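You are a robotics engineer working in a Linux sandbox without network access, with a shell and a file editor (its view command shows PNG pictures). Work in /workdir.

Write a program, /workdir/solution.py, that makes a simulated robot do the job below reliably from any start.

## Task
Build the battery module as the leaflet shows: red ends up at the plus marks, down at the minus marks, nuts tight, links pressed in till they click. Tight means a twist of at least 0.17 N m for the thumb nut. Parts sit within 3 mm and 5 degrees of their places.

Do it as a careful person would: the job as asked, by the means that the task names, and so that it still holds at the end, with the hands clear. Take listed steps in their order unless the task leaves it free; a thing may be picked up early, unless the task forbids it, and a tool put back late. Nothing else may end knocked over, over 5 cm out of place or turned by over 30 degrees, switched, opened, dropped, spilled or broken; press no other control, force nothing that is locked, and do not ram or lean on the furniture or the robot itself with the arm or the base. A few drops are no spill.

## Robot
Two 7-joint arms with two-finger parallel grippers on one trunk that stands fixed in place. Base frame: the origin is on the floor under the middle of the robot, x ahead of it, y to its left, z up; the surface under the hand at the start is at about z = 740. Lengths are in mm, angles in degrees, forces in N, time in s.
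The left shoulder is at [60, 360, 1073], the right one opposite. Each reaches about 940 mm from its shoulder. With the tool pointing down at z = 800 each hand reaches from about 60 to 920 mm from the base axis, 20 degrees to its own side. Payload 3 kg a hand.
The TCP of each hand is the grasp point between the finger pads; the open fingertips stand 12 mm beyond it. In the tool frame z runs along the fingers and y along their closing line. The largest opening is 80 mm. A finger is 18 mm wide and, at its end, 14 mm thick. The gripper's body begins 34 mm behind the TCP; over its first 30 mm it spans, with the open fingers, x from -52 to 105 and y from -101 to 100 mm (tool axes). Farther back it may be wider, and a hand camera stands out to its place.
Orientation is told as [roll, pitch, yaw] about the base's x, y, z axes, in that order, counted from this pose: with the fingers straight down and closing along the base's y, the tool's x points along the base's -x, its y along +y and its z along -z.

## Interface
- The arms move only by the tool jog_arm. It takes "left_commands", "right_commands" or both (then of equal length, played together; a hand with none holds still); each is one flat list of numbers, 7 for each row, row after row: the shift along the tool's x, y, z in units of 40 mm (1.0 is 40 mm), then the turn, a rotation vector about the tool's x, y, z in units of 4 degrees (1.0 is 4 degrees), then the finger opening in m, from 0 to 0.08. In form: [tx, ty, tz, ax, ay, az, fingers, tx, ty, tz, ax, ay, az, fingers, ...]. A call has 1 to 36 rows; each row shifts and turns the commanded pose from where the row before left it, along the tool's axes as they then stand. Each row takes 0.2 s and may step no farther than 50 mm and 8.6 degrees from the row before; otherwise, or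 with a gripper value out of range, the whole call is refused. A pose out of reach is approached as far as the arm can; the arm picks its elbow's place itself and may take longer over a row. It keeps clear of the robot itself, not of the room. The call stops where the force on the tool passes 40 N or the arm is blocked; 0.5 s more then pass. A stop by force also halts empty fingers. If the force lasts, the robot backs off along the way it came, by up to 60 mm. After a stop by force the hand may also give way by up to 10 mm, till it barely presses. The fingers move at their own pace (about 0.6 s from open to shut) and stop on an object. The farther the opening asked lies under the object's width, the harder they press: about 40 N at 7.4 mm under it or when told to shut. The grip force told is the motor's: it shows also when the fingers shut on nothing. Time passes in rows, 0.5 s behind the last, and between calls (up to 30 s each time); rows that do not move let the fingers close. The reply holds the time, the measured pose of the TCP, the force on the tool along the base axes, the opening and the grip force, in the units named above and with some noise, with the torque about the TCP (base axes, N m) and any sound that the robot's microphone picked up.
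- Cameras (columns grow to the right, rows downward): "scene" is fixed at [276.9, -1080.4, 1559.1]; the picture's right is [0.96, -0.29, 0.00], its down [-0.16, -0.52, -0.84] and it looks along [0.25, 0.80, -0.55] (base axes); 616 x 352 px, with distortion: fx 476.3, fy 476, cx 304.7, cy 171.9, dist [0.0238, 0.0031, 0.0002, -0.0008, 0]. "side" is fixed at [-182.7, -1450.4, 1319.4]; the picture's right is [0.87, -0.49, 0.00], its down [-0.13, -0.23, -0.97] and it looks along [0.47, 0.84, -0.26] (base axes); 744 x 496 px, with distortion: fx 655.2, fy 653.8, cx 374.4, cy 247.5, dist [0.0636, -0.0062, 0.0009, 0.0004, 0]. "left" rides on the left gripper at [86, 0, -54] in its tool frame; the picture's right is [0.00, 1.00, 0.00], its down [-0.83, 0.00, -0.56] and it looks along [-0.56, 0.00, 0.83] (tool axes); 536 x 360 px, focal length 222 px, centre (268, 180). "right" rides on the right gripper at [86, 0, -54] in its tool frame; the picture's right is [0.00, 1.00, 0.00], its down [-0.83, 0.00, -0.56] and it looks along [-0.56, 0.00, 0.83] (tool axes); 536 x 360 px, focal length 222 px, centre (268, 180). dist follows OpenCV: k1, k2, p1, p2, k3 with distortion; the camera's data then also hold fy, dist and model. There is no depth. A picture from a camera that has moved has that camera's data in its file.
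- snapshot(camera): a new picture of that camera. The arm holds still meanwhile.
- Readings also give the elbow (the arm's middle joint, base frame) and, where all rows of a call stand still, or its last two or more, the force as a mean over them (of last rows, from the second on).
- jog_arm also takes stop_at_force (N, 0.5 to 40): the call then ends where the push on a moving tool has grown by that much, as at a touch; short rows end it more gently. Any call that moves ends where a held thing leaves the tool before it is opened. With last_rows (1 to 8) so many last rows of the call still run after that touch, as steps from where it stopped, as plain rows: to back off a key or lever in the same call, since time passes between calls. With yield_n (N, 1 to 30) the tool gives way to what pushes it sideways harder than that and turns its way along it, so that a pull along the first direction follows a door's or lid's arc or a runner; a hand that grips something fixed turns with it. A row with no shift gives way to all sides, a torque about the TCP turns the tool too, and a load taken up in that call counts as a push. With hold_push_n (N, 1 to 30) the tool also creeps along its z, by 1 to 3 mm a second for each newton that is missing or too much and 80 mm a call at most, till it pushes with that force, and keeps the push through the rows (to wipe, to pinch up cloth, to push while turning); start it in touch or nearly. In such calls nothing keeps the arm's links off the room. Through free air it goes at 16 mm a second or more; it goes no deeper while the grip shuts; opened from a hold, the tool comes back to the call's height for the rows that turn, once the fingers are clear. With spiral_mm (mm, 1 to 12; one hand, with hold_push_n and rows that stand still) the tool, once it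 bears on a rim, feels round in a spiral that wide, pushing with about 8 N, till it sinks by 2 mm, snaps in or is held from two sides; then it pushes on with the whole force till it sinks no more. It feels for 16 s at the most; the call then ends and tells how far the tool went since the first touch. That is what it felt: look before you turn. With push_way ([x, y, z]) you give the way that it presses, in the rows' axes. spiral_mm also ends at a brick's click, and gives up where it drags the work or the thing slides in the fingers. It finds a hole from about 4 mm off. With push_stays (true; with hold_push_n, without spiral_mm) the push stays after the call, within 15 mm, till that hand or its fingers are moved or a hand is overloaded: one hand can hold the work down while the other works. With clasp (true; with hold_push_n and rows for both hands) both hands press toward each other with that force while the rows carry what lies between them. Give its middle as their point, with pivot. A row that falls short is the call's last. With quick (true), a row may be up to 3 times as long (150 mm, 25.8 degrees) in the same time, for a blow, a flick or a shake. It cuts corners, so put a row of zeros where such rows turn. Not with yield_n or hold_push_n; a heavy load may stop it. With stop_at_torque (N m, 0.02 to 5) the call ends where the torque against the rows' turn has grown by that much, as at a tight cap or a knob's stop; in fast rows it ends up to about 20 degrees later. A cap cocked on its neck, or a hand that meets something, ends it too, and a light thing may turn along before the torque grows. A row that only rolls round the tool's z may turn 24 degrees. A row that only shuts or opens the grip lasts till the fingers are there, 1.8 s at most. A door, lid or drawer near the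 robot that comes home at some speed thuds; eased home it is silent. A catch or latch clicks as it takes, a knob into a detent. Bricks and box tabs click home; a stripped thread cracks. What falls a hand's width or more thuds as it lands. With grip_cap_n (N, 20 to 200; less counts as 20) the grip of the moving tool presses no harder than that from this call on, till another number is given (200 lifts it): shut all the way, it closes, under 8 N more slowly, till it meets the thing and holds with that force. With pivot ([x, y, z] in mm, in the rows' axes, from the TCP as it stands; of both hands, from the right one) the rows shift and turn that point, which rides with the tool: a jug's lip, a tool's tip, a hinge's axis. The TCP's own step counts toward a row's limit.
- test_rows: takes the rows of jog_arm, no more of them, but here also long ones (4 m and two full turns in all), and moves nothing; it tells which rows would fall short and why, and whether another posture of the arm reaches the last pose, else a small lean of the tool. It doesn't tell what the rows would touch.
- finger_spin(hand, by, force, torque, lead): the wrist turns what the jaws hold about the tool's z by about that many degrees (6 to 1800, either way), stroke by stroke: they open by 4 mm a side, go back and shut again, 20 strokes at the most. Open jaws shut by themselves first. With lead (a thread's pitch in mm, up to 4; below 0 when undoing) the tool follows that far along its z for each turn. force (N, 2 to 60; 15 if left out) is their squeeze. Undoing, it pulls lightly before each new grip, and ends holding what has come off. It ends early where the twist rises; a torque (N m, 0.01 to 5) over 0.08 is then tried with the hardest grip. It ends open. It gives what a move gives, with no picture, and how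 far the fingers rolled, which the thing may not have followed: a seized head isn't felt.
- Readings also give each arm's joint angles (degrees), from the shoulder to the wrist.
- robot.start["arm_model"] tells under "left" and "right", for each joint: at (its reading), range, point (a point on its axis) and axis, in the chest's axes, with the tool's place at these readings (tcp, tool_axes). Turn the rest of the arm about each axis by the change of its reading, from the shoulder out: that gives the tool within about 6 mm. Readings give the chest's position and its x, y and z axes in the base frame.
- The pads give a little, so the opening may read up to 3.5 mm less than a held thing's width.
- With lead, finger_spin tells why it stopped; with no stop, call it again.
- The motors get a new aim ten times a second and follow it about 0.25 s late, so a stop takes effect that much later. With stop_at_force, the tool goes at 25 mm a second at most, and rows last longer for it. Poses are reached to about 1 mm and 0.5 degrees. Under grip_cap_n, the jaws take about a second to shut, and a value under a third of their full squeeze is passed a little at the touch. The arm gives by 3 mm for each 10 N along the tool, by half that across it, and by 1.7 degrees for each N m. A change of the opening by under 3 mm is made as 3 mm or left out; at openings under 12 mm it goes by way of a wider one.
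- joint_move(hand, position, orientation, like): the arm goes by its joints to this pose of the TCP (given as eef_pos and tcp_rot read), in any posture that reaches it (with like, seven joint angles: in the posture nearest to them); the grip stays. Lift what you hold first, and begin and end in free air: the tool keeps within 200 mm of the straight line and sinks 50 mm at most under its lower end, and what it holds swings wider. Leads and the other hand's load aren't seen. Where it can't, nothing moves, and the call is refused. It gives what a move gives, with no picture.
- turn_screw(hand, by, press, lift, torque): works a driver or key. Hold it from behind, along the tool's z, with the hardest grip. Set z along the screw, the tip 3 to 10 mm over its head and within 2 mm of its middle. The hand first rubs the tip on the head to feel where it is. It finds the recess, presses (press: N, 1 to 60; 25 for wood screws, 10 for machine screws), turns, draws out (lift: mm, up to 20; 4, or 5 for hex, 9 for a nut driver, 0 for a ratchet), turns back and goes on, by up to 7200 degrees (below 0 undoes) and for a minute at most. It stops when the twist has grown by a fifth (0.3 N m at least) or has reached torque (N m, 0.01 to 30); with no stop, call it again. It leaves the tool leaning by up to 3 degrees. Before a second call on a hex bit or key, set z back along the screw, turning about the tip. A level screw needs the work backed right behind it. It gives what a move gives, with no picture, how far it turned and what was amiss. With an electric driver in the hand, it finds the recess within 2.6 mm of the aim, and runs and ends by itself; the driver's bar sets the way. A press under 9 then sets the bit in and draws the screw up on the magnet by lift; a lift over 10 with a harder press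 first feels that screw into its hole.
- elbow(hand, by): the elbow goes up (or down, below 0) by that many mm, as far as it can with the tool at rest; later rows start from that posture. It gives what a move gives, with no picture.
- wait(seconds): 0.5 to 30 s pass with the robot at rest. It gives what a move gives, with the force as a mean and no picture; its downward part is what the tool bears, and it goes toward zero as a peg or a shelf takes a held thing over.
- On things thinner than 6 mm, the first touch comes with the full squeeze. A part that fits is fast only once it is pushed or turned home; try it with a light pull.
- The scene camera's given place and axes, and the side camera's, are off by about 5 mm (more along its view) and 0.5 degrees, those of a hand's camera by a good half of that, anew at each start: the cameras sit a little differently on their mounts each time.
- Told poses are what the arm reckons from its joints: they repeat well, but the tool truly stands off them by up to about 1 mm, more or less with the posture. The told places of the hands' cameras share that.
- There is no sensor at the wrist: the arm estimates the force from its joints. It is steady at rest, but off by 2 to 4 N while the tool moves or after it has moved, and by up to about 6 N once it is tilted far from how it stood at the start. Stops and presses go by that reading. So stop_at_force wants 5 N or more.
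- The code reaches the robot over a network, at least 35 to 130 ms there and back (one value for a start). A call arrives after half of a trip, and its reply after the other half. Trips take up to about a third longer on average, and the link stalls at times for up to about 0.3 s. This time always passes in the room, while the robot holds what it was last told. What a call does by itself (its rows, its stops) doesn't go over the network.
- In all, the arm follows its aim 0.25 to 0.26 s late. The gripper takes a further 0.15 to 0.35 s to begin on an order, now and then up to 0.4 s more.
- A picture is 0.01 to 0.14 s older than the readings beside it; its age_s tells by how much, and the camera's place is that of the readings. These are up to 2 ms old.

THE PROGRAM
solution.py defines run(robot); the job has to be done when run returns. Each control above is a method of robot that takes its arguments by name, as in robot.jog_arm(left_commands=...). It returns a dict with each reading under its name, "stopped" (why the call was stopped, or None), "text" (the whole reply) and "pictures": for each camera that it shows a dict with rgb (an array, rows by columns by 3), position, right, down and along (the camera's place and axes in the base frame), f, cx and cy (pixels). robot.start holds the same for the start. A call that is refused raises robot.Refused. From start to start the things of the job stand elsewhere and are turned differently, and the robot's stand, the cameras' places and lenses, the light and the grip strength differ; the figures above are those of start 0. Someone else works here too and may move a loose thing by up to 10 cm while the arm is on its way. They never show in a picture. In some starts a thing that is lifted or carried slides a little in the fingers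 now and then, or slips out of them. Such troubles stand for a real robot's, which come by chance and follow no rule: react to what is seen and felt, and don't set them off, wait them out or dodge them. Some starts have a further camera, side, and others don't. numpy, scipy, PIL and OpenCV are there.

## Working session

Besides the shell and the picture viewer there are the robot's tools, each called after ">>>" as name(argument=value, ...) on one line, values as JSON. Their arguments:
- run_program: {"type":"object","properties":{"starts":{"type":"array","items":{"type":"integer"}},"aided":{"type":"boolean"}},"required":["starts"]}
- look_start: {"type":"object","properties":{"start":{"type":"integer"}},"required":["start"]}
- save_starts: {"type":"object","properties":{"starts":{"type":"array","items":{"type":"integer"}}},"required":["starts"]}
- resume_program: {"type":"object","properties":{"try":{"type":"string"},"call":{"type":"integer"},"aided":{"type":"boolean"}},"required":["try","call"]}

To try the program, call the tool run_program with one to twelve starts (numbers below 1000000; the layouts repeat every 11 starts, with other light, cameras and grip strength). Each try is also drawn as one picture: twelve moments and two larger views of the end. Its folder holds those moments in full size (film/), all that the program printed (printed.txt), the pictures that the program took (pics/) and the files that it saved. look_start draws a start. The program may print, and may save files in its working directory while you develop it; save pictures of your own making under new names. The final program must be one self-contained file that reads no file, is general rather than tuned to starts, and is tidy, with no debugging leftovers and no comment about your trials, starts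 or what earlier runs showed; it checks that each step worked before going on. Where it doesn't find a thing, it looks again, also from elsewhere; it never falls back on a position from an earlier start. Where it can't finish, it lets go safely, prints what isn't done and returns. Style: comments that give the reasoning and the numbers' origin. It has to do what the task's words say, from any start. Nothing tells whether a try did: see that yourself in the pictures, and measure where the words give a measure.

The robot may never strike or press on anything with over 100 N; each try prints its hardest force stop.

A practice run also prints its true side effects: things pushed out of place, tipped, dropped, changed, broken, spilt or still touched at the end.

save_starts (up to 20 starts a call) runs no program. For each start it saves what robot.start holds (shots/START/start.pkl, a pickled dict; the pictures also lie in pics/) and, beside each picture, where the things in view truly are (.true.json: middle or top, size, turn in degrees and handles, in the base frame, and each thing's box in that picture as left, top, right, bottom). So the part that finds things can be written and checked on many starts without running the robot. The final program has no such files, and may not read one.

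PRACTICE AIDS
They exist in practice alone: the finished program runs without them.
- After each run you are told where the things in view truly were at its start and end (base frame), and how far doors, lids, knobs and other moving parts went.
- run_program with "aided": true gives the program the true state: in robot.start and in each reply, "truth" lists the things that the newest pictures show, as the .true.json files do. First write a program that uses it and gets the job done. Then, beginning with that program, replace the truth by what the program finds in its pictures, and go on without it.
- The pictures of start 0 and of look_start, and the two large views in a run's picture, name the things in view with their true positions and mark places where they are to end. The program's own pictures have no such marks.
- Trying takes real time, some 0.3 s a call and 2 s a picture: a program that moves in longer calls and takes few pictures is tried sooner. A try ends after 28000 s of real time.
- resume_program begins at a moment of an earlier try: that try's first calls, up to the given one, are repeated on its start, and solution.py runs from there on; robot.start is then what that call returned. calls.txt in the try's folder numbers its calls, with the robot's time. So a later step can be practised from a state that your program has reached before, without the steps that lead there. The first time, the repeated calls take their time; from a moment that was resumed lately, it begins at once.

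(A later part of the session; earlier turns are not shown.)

```bash
cd /workdir; cat src/c_vision.py
```

```text
# ---------------------------------------------------------------- pictures

# A hand camera in the tool frame, as told: its columns are right, down and along.
CAMERA = pose([86, 0, -53.5], np.transpose([[0, 1, 0], [-0.8266, 0, -0.5628], [-0.5628, 0, 0.8266]]))
# For each colour class, the mix of red, green and blue (the table being 1, 1, 1) that is
# higher on it than round it. Mixes that sum to zero do not see shadows on the table.
EDGE_MIX = {"teal": (-1, 1, 0), "red": (1, -1, 0), "warm": (0.5, 0, -0.5), "pale": (1, 0, -1),
            "white": (0, 1, 0), "mark": (1, 0, 0), "dark": (0, -1, 0), "hole": (0, -1, 0)}
# For each colour class that is searched for, the prisms that may look like it.
LOOKS = {"teal": ["teal"], "red": ["red", "warm"], "orange": ["warm"], "warm": ["red", "warm"],
         "pale": ["pale", "white"], "white": ["pale", "white"], "dark": ["dark", "hole", None]}


def grown(mask, pixels):
    return cv2.dilate(mask.astype(np.uint8), np.ones((2 * pixels + 1,) * 2, np.uint8)) > 0


def ramp(value, zero, one):
    return np.clip((value - zero) / (one - zero), 0, 1)


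class View:
    """One picture of a hand camera, with colours taken relative to the table's."""

    def __init__(self, picture, arm):
        self.arm, self.opening = arm, arm.width
        self.rgb = picture["rgb"].astype(np.float32)
        self.focal, self.centre = picture["f"], np.array([picture["cx"], picture["cy"]]) - 0.5
        axes = Rotation.from_matrix(np.transpose([picture[k] for k in ("right", "down", "along")]))
        self.told = pose(picture["position"], axes.as_matrix()) @ np.linalg.inv(pose(
            CAMERA[:3, 3], Rotation.from_matrix(CAMERA[:3, :3]).as_matrix()))
        self.lead = self.told[:3, 3] - arm.told[:3, 3]
        self.size = np.array(self.rgb.shape[1::-1])
        pixels = np.dstack(np.meshgrid(*map(np.arange, self.size)))
        self.rays = np.dstack([(pixels - self.centre) / self.focal, np.ones(pixels.shape[:2])]).astype(np.float32)
        self.classify()
        self.cover([])

    @property
    def tool(self):
        return pose(self.told[:3, 3] + self.arm.bias, self.told[:3, :3])

    @property
    def camera(self):
        return self.tool @ nudged(CAMERA, self.arm.mount)

    def classify(self):
        smooth = cv2.GaussianBlur(self.rgb, (0, 0), 0.6) + 6  # the 6 calms the grain of dark pixels
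        if self.arm.table_colour is None:
            spots = pose([[x, y, TABLE] for x in range(350, 900, 10) for y in range(-450, 450, 10)])
            u, v, _, seen = self.pixels(spots[:, :3, 3])
            self.arm.table_colour = np.median(smooth[v[seen], u[seen]], 0)
        logs = np.log(smooth / self.arm.table_colour)
        like = (np.ptp(logs, axis=2) < 0.12) & (abs(logs[..., 1]) < 0.7)
        self.table = np.median(smooth[like], 0) if like.sum() > 2000 else self.arm.table_colour
        red, light, blue = np.moveaxis(np.log(smooth / self.table), 2, 0)
        red, blue = red - light, blue - light
        teal, warm = ramp(red, -0.25, -0.6), ramp(red, 0.45, 0.75)
        grey = ramp(red - blue, 0.1, 0.22) * (1 - warm)
        # A nut's top is a dark grey; its sides mirror the table, but far darker than a shadow.
        dark = np.maximum(ramp(light, -1.1, -1.6), grey * ramp(light, -0.5, -0.8))
        self.classes = {
            "teal": teal, "red": warm * ramp(blue, -0.6, -0.35), "orange": warm * ramp(blue, -0.35, -0.6),
            "warm": ramp(red - blue, 0.5, 0.9), "pale": grey * ramp(light, -0.9, -0.6),
            "white": grey * ramp(light, -0.15, 0.1), "dark": dark * (1 - teal) * (1 - warm),
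            "hole": ramp(light, 0.1, -0.3), "table": ramp(np.hypot(red, blue), 0.16, 0.08) * ramp(light, -1.2, -0.9)}
        self.classes["mark"] = np.maximum(self.classes["red"], grey * ramp(light, 0.1, 0.3))

    def edge_image(self, colour):
        return self.rgb @ (np.array(EDGE_MIX[colour]) / self.table).astype(np.float32)

    def project(self, points, camera=None):
        """Column, row and depth of points in the base frame."""
        camera = self.camera if camera is None else camera
        local = (points - camera[:3, 3]) @ camera[:3, :3]
        depth = local[..., 2:]
        return np.concatenate([self.centre + self.focal * local[..., :2] / np.maximum(depth, 1), depth], -1)

    def pixels(self, points):
        spots = self.project(points)
        inside = np.all((spots[..., :2] > 0) & (spots[..., :2] < self.size - 1), -1) & (spots[..., 2] > 10)
        u, v = np.moveaxis(np.clip(spots[..., :2] + 0.5, 0, self.size - 1).astype(int), -1, 0)
        return u, v, spots[..., 2], inside

    def render(self, prisms, frame):
        """For each pixel, the depth at which its ray meets the prisms (else infinite), and
        the number of the prism that it meets."""
        depth = np.full(self.rays.shape[:2], np.inf, np.float32)
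        number = np.full(depth.shape, -1, np.int8)
        eye = np.linalg.inv(frame) @ self.camera
        for k, prism in enumerate(prisms):
            spots = self.project(prism.corners, eye)
            low, high = np.zeros(2, int), self.size
            if spots[:, 2].min() > 1:
                low = np.clip(spots[:, :2].min(0), 0, self.size).astype(int)
                high = np.clip(spots[:, :2].max(0) + 2, 0, self.size).astype(int)
            if spots[:, 2].max() < 1 or (high <= low).any():
                continue
            window = np.s_[low[1]:high[1], low[0]:high[0]]
            slope = np.tensordot((prism.normals @ eye[:3, :3]).astype(np.float32), self.rays[window], (1, 2))
            reach = (prism.levels - prism.normals @ eye[:3, 3]).astype(np.float32)[:, None, None] / (slope + 1e-9)
            enter, leave = np.where(slope < 0, reach, 0).max(0), np.where(slope < 0, np.inf, reach).min(0)
            front = (enter < leave) & (enter < depth[window])
            depth[window][front], number[window][front] = enter[front], k
        return depth, number

    def cover(self, things):
        """Start afresh from what is known to stand in the picture: the hand and these things."""
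        hand = self.render([block(*box) for box in hand_boxes(self.opening)[:8]], self.tool)[0]
        self.depth = cv2.erode(hand, np.ones((5, 5), np.uint8))
        self.clutter = np.isfinite(self.depth)  # where any colour may show: the hand, the leaflet
        self.claimed = dict.fromkeys(self.classes, self.clutter)
        for thing in things:
            self.add(thing)

    def add(self, thing):
        depth, number = self.render(thing.shape.prisms, thing.pose)
        front = depth < self.depth
        self.depth = np.minimum(self.depth, depth)
        for colour, looks in LOOKS.items() if front.any() else ():
            mask = np.array([prism.colour in looks for prism in thing.shape.prisms] + [False])[number]
            self.claimed[colour] = (self.claimed[colour] & grown(~front, 2)) | grown(mask & front, 2)
        if thing.shape is LEAFLET:
            self.clutter = self.clutter | grown(number == 0, 2)

    def strange(self, colour):
        """Pixels of a colour that no known thing accounts for."""
        return (self.classes[colour] > 0.5) & ~self.claimed[colour] & ~self.clutter


# ---------------------------------------------------------------- fitting outlines

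def outline_samples(spots, merge):
    """Points 2 px apart on the outlines of convex point sets, as (set, corner, next corner,
    share of the way, normal). With merge, points that another set covers are left out."""
    hulls = [cv2.convexHull(s[:, :2].astype(np.float32), returnPoints=False).ravel() for s in spots]
    edges = []
    for points, hull in zip(spots, hulls):
        start, side = points[hull, :2], points[np.roll(hull, -1), :2] - points[hull, :2]
        length = np.maximum(np.linalg.norm(side, axis=1), 1e-6)
        edges.append((start, side, length, np.c_[side[:, 1], -side[:, 0]] / length[:, None]))
    for k, (hull, (start, side, length, normal)) in enumerate(zip(hulls, edges)):
        ends = np.cumsum(length)
        way = np.arange(1, ends[-1], max(2, ends[-1] / 400))
        i = np.searchsorted(ends, way)
        left = ends[i] - way
        keep = (length[i] < 6) | (np.minimum(left, length[i] - left) > 1.5)  # blur rounds the corners
        share = 1 - left / length[i]
        beyond = start[i] + share[:, None] * side[i] + normal[i]
        for j, (other, _, _, outward) in enumerate(edges):
            if merge and j != k:
                keep &= (beyond @ outward.T - np.sum(other * outward, 1)).max(1) > 1
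        yield hull[i][keep], np.roll(hull, -1)[i][keep], share[keep, None], normal[i][keep]


def nearest_edge(image, points, normals, reach):
    """How far along each normal the image falls most steeply, and by how much per pixel."""
    steps = np.arange(-reach - 1, reach + 1.01, 0.25)
    line = (points[:, None] + steps[:, None] * normals[:, None]).astype(np.float32)
    values = map_coordinates(image, [line[..., 1], line[..., 0]], order=3, cval=np.nan, prefilter=False)
    fall, steps = values[:, :-4] - values[:, 4:], steps[2:-2]
    peak = (fall[:, 1:-1] >= fall[:, :-2]) & (fall[:, 1:-1] >= fall[:, 2:])
    worth = np.where(peak, fall[:, 1:-1], 0) * np.exp(-0.5 * (steps[1:-1] / reach) ** 2)
    best, each = worth.argmax(1) + 1, np.arange(len(points))
    a, b, c = (np.nan_to_num(fall[each, best + k]) for k in (-1, 0, 1))
    shift = steps[best] + 0.25 * np.clip((a - c) / np.minimum(2 * (a - 2 * b + c), -1e-9), -1, 1)
    return shift, np.where(worth.max(1) > 0, b, 0)


class Outline:
    """Prisms whose joint outline is to match the edges in a view. `where` gives, for the
    unknowns, the camera's pose in the prisms' frame. `sides` may pick samples by their normal."""

    def __init__(self, view, prisms, where, merge=True, sides=None):
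        self.view, self.prisms, self.where, self.merge, self.sides = view, prisms, where, merge, sides
        self.images = {colour: view.edge_image(colour) for colour in EDGE_MIX.keys() & {p.colour for p in prisms}}

    def equations(self, unknowns, reach):
        view = self.view
        cameras = [self.where(unknowns + nudge) for nudge in 0.01 * np.eye(len(unknowns) + 1)[:, 1:]]
        prisms = [p for p in self.prisms if view.project(p.corners, cameras[0])[:, 2].min() > 10
                  and p.facing * (cameras[0][2, 3] - p.z[0]) >= 0]
        spots = [np.array([view.project(p.corners, camera) for camera in cameras]) for p in prisms]
        for prism, corners, (a, b, share, normals) in zip(
                prisms, spots, outline_samples([s[0] for s in spots], self.merge)):
            if prism.colour not in self.images:
                continue
            points = corners[:, a] * (1 - share) + corners[:, b] * share
            good = np.all((points[0, :, :2] > 2) & (points[0, :, :2] < view.size - 3), 1)
            if self.sides:
                good &= self.sides(normals)
            else:
                for offset in both(2):
                    u, v = np.clip(points[0, :, :2] + offset * normals + 0.5, 0, view.size - 1).astype(int).T
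                    good &= view.depth[v, u] > points[0, :, 2] - 3
            if good.any():
                points, normals = points[:, good, :2], normals[good]
                shift, fall = nearest_edge(self.images[prism.colour], points[0], normals, reach)
                slope = np.sum((points[1:] - points[0]) * normals, 2).T / 0.01
                yield np.c_[slope, np.ones(len(shift)), np.where(fall > 0.035, shift, np.nan)]  # weaker: grain


def fit(outlines, doubt, reaches=(5, 3, 2, 2)):
    """Unknowns (expected at 0, within `doubt`) that lay the outlines on the edges, by robust
    least squares, looking `reaches` px for an edge. Also gives the share that lies on one.
    Light and blur move all edges in or out by some 0.4 px; that is one more unknown."""
    unknowns, stiffness = np.zeros(len(doubt)), np.r_[doubt, 0.4] ** -2.0
    for reach in reaches:
        rows = np.vstack([np.zeros((0, len(doubt) + 2))]
                         + [row for outline in outlines for row in outline.equations(unknowns, reach)])
        found = rows[np.isfinite(rows[:, -1])]
        if len(found) < 10:
            return unknowns, 0.0
        slope, shift, step = found[:, :-1], found[:, -1], 0 * stiffness
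        for _ in range(8):
            rest = shift - slope @ step
            # Neighbouring samples err alike, so each counts as good to 1 px only.
            weighted = slope.T / (1 + (rest / max(0.3, 1.5 * np.median(abs(rest)))) ** 2)
            step = np.linalg.solve(weighted @ slope + np.diag(stiffness),
                                   weighted @ shift - stiffness * np.r_[unknowns, 0])
        unknowns = unknowns + step[:-1]
    return unknowns, np.sum(1 / (1 + (rest / 0.8) ** 4)) / len(rows)


def outlines_of(shape, view, where):
    prints = [prism for prism in shape.prisms if prism.facing]
    return [Outline(view, shape.solids, where), Outline(view, prints, where, merge=False)]


def refine(shape, views, frame, doubt, reaches=(5, 3, 2, 2), about=None):
    """The pose near `frame` that fits the views best, after the share of its outline that
    lies on edges. The doubt is in shifts and turns along the axes of the pose `about`."""
    about = pose(frame[:3, 3]) if about is None else about
    local = np.linalg.inv(about) @ frame

    def moved(x):
        return about @ pose(x[:3], turn(x[3:])) @ local

    outlines = []
    for view in views:
        if view.pixels(carry(frame, shape.probes[:, :3]))[3].any():
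            outlines += outlines_of(shape, view, lambda x, eye=view.camera: np.linalg.inv(moved(x)) @ eye)
    change, share = fit(outlines, doubt, reaches)
    return share, moved(change)


# ---------------------------------------------------------------- finding things

RANDOM = np.random.default_rng(0)
SLIDING = np.array([1, 1, 0.02, 0.02, 0.02, 1])  # how a thing that rests on the table can move
ANYHOW = np.ones(6)
SEATED = np.array([0.2, 0.2, 0.6, 0.3, 0.3, 0.2])  # a pocket, stud or hole leaves it little but its height


def agreement(shape, views, frames):
    """For each pose, the share of its surface in view that shows the shape's colours.
    What is hidden, or has that colour for a known reason, counts neither way."""
    hit, seen = np.zeros(len(frames)), np.zeros(len(frames))
    points = carry(frames, shape.probes[:, :3]).astype(np.float32)
    normals = (shape.probes[:, 3:] @ frames[:, :3, :3].transpose(0, 2, 1)).astype(np.float32)
    for view in views:
        u, v, depth, inside = view.pixels(points)
        sight = view.camera[:3, 3].astype(np.float32) - points
        facing = np.sum(sight * normals, 2) / np.linalg.norm(sight, axis=2)
        weight = np.clip(2 * facing, 0, 1) * (inside & (depth < view.depth[v, u] - 3))
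        for colour in sorted(set(shape.colours)):
            these = shape.colours == colour
            spots = v[:, these], u[:, these]
            counts = weight[:, these] * ~view.claimed[colour][spots]
            hit += np.sum(counts * view.classes[colour][spots], 1)
            seen += counts.sum(1)
    return hit / (seen + 0.06 * len(shape.probes) * np.sqrt(len(views)))  # the unseen earns nothing


def overlap(shape, views, frame):
    """How well the silhouette matches: the share of it that has the shape's colours, less the
    share of a 4 mm margin that has them too. Up to 1; near 0 where little of it is in view."""
    good, area = 0.0, 0.15
    for view in views:
        depth, number = view.render(shape.prisms, frame)
        whole, shown = number >= 0, depth < view.depth - 3
        if not shown.any():
            continue
        matches = [view.classes[prism.colour][shown & (number == k) & ~view.claimed[prism.colour]]
                   for k, prism in enumerate(shape.prisms) if prism.colour]
        matches = np.concatenate(matches)
        if len(matches):
            scale = view.focal / np.median(depth[whole])  # px per mm
            margin = grown(shown, int(np.ceil(4 * scale))) & ~whole
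            spill = (margin & view.strange(shape.seed)).sum() / max(margin.sum(), 1)
            weight = scale * len(matches) / max(whole.sum(), shape.area * scale ** 2 / 3)
            good, area = good + weight * (matches.mean() - spill), area + weight
    return good / area


def blobs(shape, view):
    """For each unexplained patch of the shape's colour that suits its size: the camera's place,
    the rays through the patch, and a weight, which is full from half the shape's area on."""
    count, labels, stats, middles = cv2.connectedComponentsWithStats(view.strange(shape.seed).astype(np.uint8))
    camera = view.camera
    for k in np.flatnonzero(stats[1:, cv2.CC_STAT_AREA] > 12) + 1:
        ray = camera[:3, :3] @ view.rays[int(middles[k, 1]), int(middles[k, 0])]
        depth = (TABLE + 15 - camera[2, 3]) / min(ray[2], -0.01)
        area = stats[k, cv2.CC_STAT_AREA] * (depth / view.focal) ** 2
        if shape is LEAFLET:
            fits = stats[k, cv2.CC_STAT_AREA] > 3000
        else:
            fits = 100 < area < 5 * shape.area and on_table(camera[:3, 3] + depth * ray, -120)
        if fits:
            yield camera[:3, 3], view.rays[labels == k] @ camera[:3, :3].T, min(area / shape.area, 0.5)


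def guesses(shape, views, count, resting):
    """Poses that put a point of the shape's surface on an unexplained pixel of its colour."""
    patches = [patch for view in views for patch in blobs(shape, view)]
    if not patches:
        return np.zeros((0, 4, 4))
    origins, bundles, weights = zip(*patches)
    shares = RANDOM.multinomial(count, np.array(weights) / sum(weights))
    origins = np.repeat(origins, shares, 0)
    rays = np.vstack([RANDOM.choice(bundle, share) for bundle, share in zip(bundles, shares)])
    if resting:
        odds = np.exp([-rarity / 0.03 for _, _, rarity in shape.rests])
        rests = RANDOM.choice(len(odds), count, p=odds / odds.sum())
        yaws = RANDOM.uniform(*both(40 if shape is LEAFLET else 180), (count, 1))  # it faces the robot
        axes = turn(yaws * EZ) @ np.array([rest[0] for rest in shape.rests])[rests]
        height = TABLE + np.array([rest[1] for rest in shape.rests])[rests]
    else:
        axes = Rotation.from_quat(RANDOM.normal(size=(count, 4))).as_matrix()
        height = TABLE - (shape.corners @ axes[:, 2].T).min(0) + 100 * RANDOM.random(count) ** 3
    anchors = np.einsum("nij,nj->ni", axes, RANDOM.choice(shape.anchors, count))
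    reach = (height + anchors[:, 2] - origins[:, 2]) / np.minimum(rays[:, 2], -0.01)
    frames = pose(origins + rays * reach[:, None] - anchors, axes)
    return frames[on_table(frames[:, :3, 3]) & (reach > 0)]


def on_table(points, margin=0):
    """The table between its front edge and its sides, up to 10 cm beyond the hands' reach.
    What stands farther back is the workshop's stock."""
    x, y = points[..., 0], points[..., 1]
    return (x > 260 + margin) & (y > margin - 610) & (y < 680 - margin) & (np.hypot(x, y) < 1020 - margin)


def climb(shape, views, frames, freedom):
    """Improve each pose by ever smaller random steps."""
    scores = agreement(shape, views, frames)
    for stride in np.geomspace(max(5, shape.lever / 8), 1, 5 + int(shape.lever / 60)):
        steps = RANDOM.normal(size=(len(frames), 24, 6)) * freedom * np.repeat([stride, 80 * stride / shape.lever], 3)
        trials = nudged(np.repeat(frames, 24, 0), steps.reshape(-1, 6))
        results = agreement(shape, views, trials).reshape(-1, 24)
        better = results.max(1) > scores
        frames[better] = trials.reshape(-1, 24, 4, 4)[np.arange(len(frames)), results.argmax(1)][better]
        scores = np.maximum(scores, results.max(1))
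    order = np.argsort(-scores)
    return frames[order], scores[order]


def peaks(shape, views, frames, freedom, count):
    """Of many rough poses, up to `count` that differ and match well, the best first."""
    def neighbours(frame, others):  # one patch must not crowd out all the others
        return np.sum(size(np.reshape(others, (-1, 4, 4))[:, :3, 3] - frame[:3, 3]) < np.clip(shape.lever, 30, 100))

    if not len(frames):
        return []
    chosen, distinct = [], []
    for frame in frames[np.argsort(-agreement(shape, views, frames))]:
        if len(chosen) < 4 * count and neighbours(frame, chosen) < max(4, 32 / count):
            chosen.append(frame)
    for frame, score in zip(*climb(shape, views, np.array(chosen), freedom)):
        if score > 0.2 and len(distinct) < count and neighbours(frame, distinct) < 3:
            distinct += [frame] * all(apart(shape, frame, other) > 9 for other in distinct)
    return sorted(((overlap(shape, views, frame), frame) for frame in distinct), key=first, reverse=True)


def judge(shape, views, frame, freedom):
    """The refined pose, after its quality: the mean of how its area and its edges match,
    less a malus for reaching into the table."""
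    reaches = (20, 12, 6, 3, 2) if shape is LEAFLET else (6, 4, 2, 2)
    share, frame = refine(shape, views, frame, max(5, shape.lever / 10) * freedom, reaches)
    area, sunk = overlap(shape, views, frame), TABLE - carry(frame, shape.corners)[:, 2].min()
    return min((area + share) / 2, 1.5 * area) - 0.04 * max(sunk - 1.5, 0), frame


def best_pose(shape, views, rough, spread=3):
    """The pose of a part near a rough one, after its quality. The ways of resting differ
    little in outline, so each gets a search of its own, and the rarer ones must match better.
    A poor match means that the part leans on something or stands on it."""
    best = (0.0, rough)
    for axes, height, rarity in shape.rests:
        places = np.c_[rough[:2, 3] + spread * RANDOM.normal(size=(300, 2)), np.full(300, TABLE + height)]
        frames = pose(places, turn(RANDOM.uniform(0, 360, (300, 1)) * EZ) @ axes)
        for area, frame in peaks(shape, views, frames, SLIDING, 3)[:2]:
            if area > best[0] - 0.25:
                quality, frame = judge(shape, views, frame, SLIDING)
                best = max(best, (quality - rarity, frame), key=first)
    if best[0] < 0.7:
        frames = nudged(rough, RANDOM.normal(size=(500, 6)) * RANDOM.random((500, 1)) * np.repeat([6, 30], 3))
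        for _, frame in peaks(shape, views, frames, ANYHOW, 3):
            quality, frame = judge(shape, views, frame, ANYHOW)
            best = max(best, (quality - 0.08, frame), key=first)
    if shape is FRAME:  # its row of holes also fits one pitch off
        for frame in best[1] @ pose([[26, 0, 0], [-26, 0, 0]]):
            best = max(best, judge(shape, views, frame, SLIDING), key=first)
    return best


def settled(shape, frame, degrees=10):
    """The pose of rest on the table that lies within so many degrees of this one, or else this one."""
    up = frame[2, :3]  # in the part's axes
    for axes, height, _ in shape.rests:
        level = axes[2] if abs(axes[2, 2]) > 0.9 else np.r_[up[:2] / max(size(up[:2]), 0.01), axes[2, 2]]
        if abs(frame[2, 3] - TABLE - height) < 2.5 and angle(up, level) < degrees:
            return pose([*frame[:2, 3], TABLE + height], frame[:3, :3] @ turn(swing(level, up)))
    return frame


def renewed(shape, view, frame):
    """A part's pose from one close picture, after its quality. One picture tells height
    poorly, so what was known of the way it rests holds unless it matches clearly worse."""
    rest = settled(shape, frame, 6)
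    kept = judge(shape, [view], rest, ANYHOW / 2 if rest is frame else SLIDING)
    other = best_pose(shape, [view], frame)
    alike = apart(shape, kept[1], other[1]) < 10
    return kept if kept[0] > other[0] - (0.12 if alike else 0.05) else other


def first(pair):
    return pair[0]


def apart(shape, a, b):
    """How far two poses differ, in mm, but for the shape's symmetry."""
    tilt = angle(a[:3, 2], b[:3, 2])
    spin = 0 if shape in (CELL, NUT) else 90 - abs(90 - angle(a[:3, 0], b[:3, 0]))
    return np.linalg.norm(a[:3, 3] - b[:3, 3]) + shape.lever * np.radians(max(tilt, spin))


def find(shape, views, count=1, seats=(), least=0.5):
    """Up to `count` things of a shape. Those in the seats or at rest on the table are looked for
    first, and a middling match is taken only when two searches have shown no better one."""
    found, matches = [], [judge(shape, views, seat, SEATED) for seat in seats]
    DBG(shape.name, 'seats', [round(q, 2) for q, _ in matches]) if matches else 0  #DEV

    def accept(bar):
        for quality, frame in sorted(matches, key=first, reverse=True):
            if quality > max(bar, least) and len(found) < count and overlap(shape, views, frame) > 0.25:
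                found.append(Thing(shape, frame))
                for view in views:
                    view.add(found[-1])

    accept(0.68)
    for resting, bar in (True, 0.68), (True, 0.56), (False, 0.56), (True, 0.5), (False, 0.5):
        if len(found) < count and (resting or shape in PARTS):
            frames = guesses(shape, views, 3000, resting)
            for _, frame in peaks(shape, views, frames, SLIDING if resting else ANYHOW, 6 + 2 * count):
                known = any(apart(shape, frame, other) < 9 for _, other in matches)
                if len(found) < count and not known and overlap(shape, views, frame) > 0.25:
                    matches.append(best_pose(shape, views, frame) if shape in PARTS
                                   else judge(shape, views, frame, SLIDING))
                    DBG(shape.name,round(matches[-1][0],2),(matches[-1][1][:3,3].round(1),round(angle(matches[-1][1][:3,2],EZ))),resting)  #DEV
                    accept(0.68)
            accept(bar)
    return found


def pad_outlines(view, mount):
    """The outer edges of the black finger pads: the one thing in view that rides with the tool."""
    def where(x):
        return nudged(CAMERA, mount(x))

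    outlines = []
    for way in both(1):
        gap = view.opening / 2
        front = block(at(PAD[0]), sorted(way * np.array([gap + 1, gap + PAD[1]])), (-4, PAD[2]), "dark")
        top = block((PAD[3], 8), sorted(way * np.array([gap + 1, gap + PAD[4]])), at(PAD[5]), "dark")
        for face, end in ((front, -1), (top, 1)):
            outlines.append(Outline(view, [face], where,
                                    sides=lambda n, way=way, end=end: (way * n[:, 0] > 0.3) | (end * n[:, 1] > 0.95)))
    return outlines


def mount_from_pads(views):
    """A first value for how the camera sits off its told place, which may be 8 mm."""
    best = (0, np.zeros(6))
    for start in itertools.product((0, -5, 5), (0, -5, 5), (0,), (0,), (0,), (0,)):
        outlines = [outline for view in views for outline in pad_outlines(view, lambda x: start + x)]
        change, support = fit(outlines, [4, 4, 4, 0.1, 0.1, 0.1], (9, 6, 4, 2))
        best = max(best, (support, start + change), key=first)
    return best[1]


def calibrate(arm, views, holder):
    """Fit the camera's mount to the finger pads and to the holder's marks, seen from several
    sides. Returns where the holder then stands for this arm."""
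    marks, start = [prism for prism in holder.shape.prisms if prism.facing], arm.mount

    def holder_at(x):
        return nudged(holder.pose, [*x[6:9], 0, 0, x[9]])

    outlines = pad_outlines(views[-1], lambda x: start + x[:6]) + pad_outlines(views[-2], lambda x: start + x[:6])
    for view in views:
        outlines.append(Outline(view, marks, lambda x, tool=view.tool: np.linalg.inv(holder_at(x)) @ tool
                                @ nudged(CAMERA, start + x[:6]), merge=False))
    change, support = fit(outlines, [2, 2, 2, 0.5, 0.5, 0.5, 5, 5, 2, 2], (6, 4, 3, 2, 2))
    if support < 0.4:
        raise Trouble("the holder's marks are not seen clearly")
    arm.mount = start + change[:6]
    return holder_at(change)


def plus_marks(views, holder):
    """For each pocket, whether its mark is a red plus (else it is a white minus)."""
    votes = np.zeros(6)
    spots = np.array([[[x + dx, 31 + dy, 8.3] for dx in both(6) for dy in both(5)] for x in SLOTS])
    for view in views:
        u, v, depth, inside = view.pixels(carry(holder.pose, spots))
        clear = inside & (depth < view.depth[v, u] + 5)
        votes += np.sum(clear * (view.classes["red"][v, u] - view.classes["white"][v, u]), 1)
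    return votes > 0
```

```bash
cd /workdir; cat w/dry.py; cat w/rnd.py; cat src/z_dev.py
```

```text
import sys,time,pickle
sys.path.insert(0,'/workdir/w'); from rec import truth
exec(''.join(open('/workdir/src/'+f).read() for f in ('a_head.py','b_shapes.py','c_vision.py','d_arm.py','e_plan.py','f_job.py')))
np.set_printoptions(precision=1,suppress=True,linewidth=170)
log=print if len(sys.argv)<3 else lambda *a:0
class R:
    Refused=ValueError
    start={k:v for h,s in(('left',1),('right',-1)) for k,v in {h+'_eef_pos':[400,430*s,1050],h+'_tcp_rot':[0,0,0],h+'_gripper_width':80,h+'_joint angles':[0]*7,'text':''}.items()}
    def test_rows(s,**k): return {'text':'every row is in reach'}
SH={s.name:s for s in (CELL,FRAME,NUT,LINK,RACK,LEAFLET,holder_shape())}
def load(s):
    job=Job(R())
    T=[Thing(SH[n],p) for n,p in pickle.load(open(f'/workdir/w/things{s}.pkl','rb'))]
    job.holder=T[0]; job.scenery=[t for t in T if t.shape in(LEAFLET,RACK)]; job.loose=[t for t in T if t.shape in PARTS]
    for t in job.loose:
        if t.shape is NUT: t.pose=pose([*t.place[:2],748.3])
        if t.shape is LINK:
            x=min([x for x in truth(s) if 'link' in x['name']],key=lambda x:np.linalg.norm(x['centre']-t.place))
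            if abs(x['tilt']-angle(t.pose[:3,2],EZ))>20: t.pose=pose([*x['centre'][:2],747.6],turn(x['yaw']*EZ)@turn(93*EX))
    job.park=lambda but=None:0
    job.list_goals(np.array([0,1,0,1,0,1],bool))
    return job
def dry(job,verbose=True):
    for goal in list(job.goals):
        job.goals=job.goals[job.goals.index(goal):]
        for _ in range(7):
            t=time.time()
            try: part,move=job.choose(goal); seat=move.seats
            except Trouble as e: print('   !!',goal.name,e); break
            t1=time.time()-t
            a=move.arm; place=move.target@move.grasp
            for o in job.arms:
                if o is not a: o.aim=o.home
            try:
                w1=route(a,raised(move.pick,45),move.opening,job.cloud()); a.aim=move.pick; a.part,a.grasp=part,move.grasp
                w2=route(a,raised(place,40),move.width,job.cloud(part))
            except Trouble as e: print('   !! route'); w1=w2=[place]
            a.aim=raised(place,45); a.part=None
            f=lambda T:'%s l%.0f%s y%.0f'%(T[:3,3].round(),angle(T[:3,2],-EZ),'v' if T[2,0]<-0.01 else '^' if T[2,0]>0.01 else '',a.wrist_angles(T)[1])
            if verbose: print(f'{goal.name[-10:]:10s}',a.side[0],f(move.pick),'o%.0f'%(move.opening-move.width),'->','SEAT' if seat else ('tab' if move.width else 'DRAG')+' '+part.shape.name,f(place),'z%.0f/%d'%(max(p[2,3] for p in w2),len(w2)),'%.1f+%.1fs'%(t1,time.time()-t-t1))
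            part.pose=move.target
            if seat: job.loose.remove(part); job.built.append(part); break
if __name__=='__main__':
  for s in map(int,sys.argv[1:]):
    print('== start',s); dry(load(s))
import sys; ARGS=sys.argv[1:]; sys.argv=['x','a','b']
exec(open('/workdir/w/dry.py').read().split("if __name__")[0])
def layout(seed):
    g=np.random.default_rng(seed); job=Job(R()); job.park=lambda but=None:0
    h=np.array([g.choice([670,720,770]),g.choice([-100,-50,0,50]),TABLE],float)
    job.holder=Thing(holder_shape(),pose(h,turn(90*EZ)))
    job.scenery=[Thing(RACK,pose(h+[x,235,0],turn(90*EZ))) for x in (-80,30)]
    def gap(t,others):
        a=t.cloud(); a=a[a[:,2]<TABLE+45][:,:2]; 
        b=np.vstack([carry(o.pose,np.vstack([p.skin(5)[:,:3] for p in o.shape.solids if p.colour!='table'])) for o in others]); b=b[b[:,2]<TABLE+75]
        return cKDTree(b[:,:2]).query(a)[0].min()
    while True:
        t=Thing(LEAFLET,pose(h+[g.uniform(108,178),g.uniform(-105,55),0],turn(g.uniform(-14,14)*EZ)@ON_SIDE))
        if gap(Thing(LEAFLET,t.pose),job.things())>5: job.scenery.insert(0,t); break
    for x,y in ((-80,193),(30,193),(30,277)): job.loose.append(Thing(CELL,pose(h+[x,y,40],INVERTED)))
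    for sh,n,c,r in ((FRAME,1,(-110,0),200),(CELL,3,(-40,190),230),(LINK,3,(-60,-130),180),(NUT,2,(-50,-255),180)):
        for _ in range(n):
            while True:
                d=g.uniform(-r,r,2)
                if size(d)>r: continue
                ax,z,_=sh.rests[1 if sh is LINK and g.random()<.1 else 0]
                t=Thing(sh,pose(h+[*(d+c),z],turn(g.uniform(0,360)*EZ)@ax))
                loc=carry(np.linalg.inv(job.scenery[0].pose),t.cloud())
                if ((loc[:,0]>-12)&(abs(loc[:,2])<222)).any() or np.hypot(*t.place[:2])>990 or t.cloud()[:,0].min()<330: continue
                if gap(t,job.things())>12: job.loose.append(t); break
    job.list_goals(np.array([0,1,0,1,0,1],bool))
    return job
def solve(job,out):
    n=0
    while job.goals:
        goal=job.goals[0]
        for _ in range(12):
            part,move=job.choose(goal); a=move.arm; place=move.target@move.grasp; n+=1
            for o in job.arms:
                if o is not a: o.aim=route(o,o.home,40,job.cloud())[-1]
            route(a,raised(move.pick,45),move.opening,job.cloud()); a.aim=move.pick
            if move.width:
                a.part,a.grasp=part,move.grasp; route(a,raised(place,40),move.width,job.cloud(part))
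            else: out.append('drag '+part.shape.name)
            if move.skew: out.append('skew %d'%move.skew)
            a.aim=raised(place,45); a.part=None; part.pose=settled(part.shape,move.target)
            if move.seats: job.loose.remove(part); job.built.append(part); break
        else: raise Trouble('12 moves')
        job.goals.pop(0)
    return n
if __name__=='__main__':
  for seed in (range(int(ARGS[0]),int(ARGS[1])) if ARGS[-1]!='l' else map(int,ARGS[:-1])):
    job=layout(seed); t=time.time(); out=[]
    try: n=solve(job,out); print(seed,'ok',n,out,'%.0fs'%(time.time()-t),flush=True)
    except Trouble as e:
        g=job.goals[0]
        print(seed,'FAIL',g.name,e,out,job.holder.place[:2],[(p.place-job.holder.place)[:2].round().tolist() for p in job.loose if p.shape is g.shape],'%.0fs'%(time.time()-t),flush=True)


# ======== DEV
import pickle, time, traceback
np.set_printoptions(precision=2, suppress=True, linewidth=200)
_LOG = open('log.txt', 'w'); _N = [0]; _JOB = [None]; _CLOCK = [0]
def log(*a): print('%6.1f' % _CLOCK[0], *a, file=_LOG, flush=True)
def DBG(*a): log('     cand', *a)
def _ypr(T):
    return '%s tilt %.1f yaw %.1f' % (T[:3, 3].round(1), angle(T[:3, 2], EZ), np.degrees(np.arctan2(T[1, 0], T[0, 0])))
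def LOGGO(arm, miss, options):
    r = arm.reply; _CLOCK[0] = r['clock']
    heard = [l for l in r['text'].split('\n') if 'heard' in l]
    if np.linalg.norm(miss[:3]) > 2.5 and not r['stopped'] and not options: log('    MISS', short(r), r[arm.side + '_joint angles'])
    log('    go', arm.side[0], arm.tool[:3, 3].round(1), np.round(r[arm.side + '_tcp_rot']), 'miss', miss.round(1), 'w %.1f' % arm.width, 'F', np.round(r[arm.side + '_ft_force']), 'j', [round(j) for j in arm.joints[4:]], options or '', (r['stopped'] or '')[:70], heard or '')
def _draw(v, things, name, sc=2, cols=((0, 255, 0), (255, 0, 255))):
    im = cv2.resize(np.ascontiguousarray(v.rgb[:, :, ::-1]).astype(np.uint8), None, fx=sc, fy=sc, interpolation=cv2.INTER_CUBIC)
    for t, col in things:
        eye = np.linalg.inv(t.pose) @ v.camera
        for p in t.shape.prisms:
            q = v.project(carry(t.pose, p.corners))
            if q[:, 2].min() < 10 or p.facing * (eye[2, 3] - p.z[0]) < 0: continue
            h = cv2.convexHull(((q[:, :2] + .5) * sc - .5).astype(np.float32))
            cv2.polylines(im, [np.round(h * 16).astype(np.int32)], True, cols[col], 1, cv2.LINE_AA, 4)
    _N[0] += 1
    cv2.imwrite('v%03d_%s.jpg' % (_N[0], name), cv2.rotate(im, cv2.ROTATE_180), [1, 90])
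    return _N[0]
def _keep(n, view, **more):
    a = view.arm
    pickle.dump(dict(pic=view.picture, side=a.side, mount=a.mount, bias=a.bias, width=view.opening, table=a.table_colour,
                     things=[(t.shape.name, t.pose) for t in _JOB[0].things()], **more), open('d%03d.pkl' % n, 'wb'))
def LOGSURVEY(job, views):
    for t in job.things(): log('  found', t.shape.name, _ypr(t.pose))
    for v in views: _keep(_draw(v, [(t, 0) for t in job.things()], 'survey', 1), v, kind='survey')
def LOGLOOK(tag, view, part, quality, frame):
    n = _draw(view, [(part, 1), (Thing(part.shape, frame), 0)], tag)
    _keep(n, view, kind=tag, shape=part.shape.name, before=part.pose, after=frame)
    log('  %s#%d' % (tag, n), part.shape.name, 'q %.2f' % quality, _ypr(frame), 'moved', (frame - part.pose)[:3, 3].round(1))
def LOGLOAD(view, part, share, expected, frame):
    n = _draw(view, [(Thing(part.shape, expected), 1), (Thing(part.shape, frame), 0)], 'load')
    _keep(n, view, kind='load', shape=part.shape.name, before=expected, after=frame)
    R = view.tool[:3, :3]
    log('  load#%d' % n, part.shape.name, 'share %.2f' % share, 'shift(tool)', (R.T @ (frame - expected)[:3, 3]).round(2), 'turn', (R.T @ rotvec(frame[:3, :3] @ expected[:3, :3].T)).round(2))
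def LOGFIT(tag, arm, goal, tool): log(' ', tag, goal.name, 'left %.1f' % goal.height(arm.load), (arm.tool - tool)[:2, 3], short(arm.reply)[:200] if tag == 'spiral' else '')
def TIGHT(job, arm, goal): pass
def PRESS(job, arm, goal): pass
def LOGMOVE(move, part, seat):
    a = move.arm; place = move.target @ move.grasp
    f = lambda T: '%s lean %.0f yaw %.0f' % (T[:3, 3].round(1), angle(T[:3, 2], -EZ), a.wrist_angles(T)[1])
    log('  move', a.side, part.shape.name, 'pick', f(move.pick), 'open', move.opening, '->', 'SEAT' if seat else 'table', f(place))
_View_init = View.__init__
def _vi(self, picture, arm): self.picture = picture; _View_init(self, picture, arm)
View.__init__ = _vi
_Job_init = Job.__init__
def _ji(self, robot): _JOB[0] = self; _Job_init(self, robot)
Job.__init__ = _ji
def _state(job):
    f = lambda L: [(t.shape.name, t.pose) for t in L]
    return dict(arms=[(a.mount, a.bias, a.lead, a.table_colour, a.aim, a.opening, a.grasp) for a in job.arms], holder=job.holder and job.holder.pose,
                scenery=f(job.scenery), built=f(job.built), loose=f(job.loose), held=[a.part and a.part.shape.name for a in job.arms], goals=len(job.goals))
def _restore(job, st):
    SH = {s.name: s for s in (CELL, FRAME, NUT, LINK, RACK, LEAFLET)}
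    f = lambda L: [Thing(SH[n], p) for n, p in L]
    for a, v, h in zip(job.arms, st['arms'], st.get('held', [None, None])):
        a.mount, a.bias, a.lead, a.table_colour, a.aim, a.opening, a.grasp = v
        if h: a.part = Thing(SH[h], a.tool @ np.linalg.inv(a.grasp))
    plus = np.array([0, 1, 0, 1, 0, 1], bool)
    job.holder = Thing(holder_shape(np.where(plus, 'red', 'white')), st['holder'])
    job.scenery, job.built, job.loose = f(st['scenery']), f(st['built']), f(st['loose'])
    job.list_goals(plus); job.goals = job.goals[len(job.built):]
_STATES = {}; _CALLS = [0]
def MARK():
    _STATES[_CALLS[0]] = _state(_JOB[0]); pickle.dump(_STATES, open('states.pkl', 'wb')); log('MARK call', _CALLS[0])
class _Proxy:
    def __init__(self, r): self._r = r; self.start = r.start; self.Refused = r.Refused
    def __getattr__(self, name):
        def call(**k):
            _CALLS[0] += 1
            if _CALLS[0] > LIMIT: raise SystemExit
            r = getattr(self._r, name)(**k)
            if name not in ('jog_arm', 'snapshot', 'test_rows') or 'hold_push_n' in k or 'fell short' in r['text'] or 'short by' in r['text'] and name == 'jog_arm':
                _CLOCK[0] = r.get('clock', _CLOCK[0]); log('    TEXT', name, short(r))
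            return r
        return call
def short(r): return ' | '.join(l for l in r['text'].split('\n') if not l.startswith(('left_', 'right_', 'chest', 'clock')))
LIMIT = 1500
RESUME = None
_run = run
def run(robot):
    t = time.time(); robot = _Proxy(robot)
    try:
        if RESUME:
            import base64
            _CALLS[0] = RESUME[0]
            job = Job(robot); _restore(job, pickle.loads(base64.b64decode(RESUME[1])))
            resumed(job)
        else: _run(robot)
    except SystemExit: log('EXIT')
    except Exception: log(traceback.format_exc()); print(traceback.format_exc()[-400:])
    MARK()
    log('wall %.0f cpu %.0f' % (time.time() - t, time.process_time()))
def resumed(job): job.work()
```

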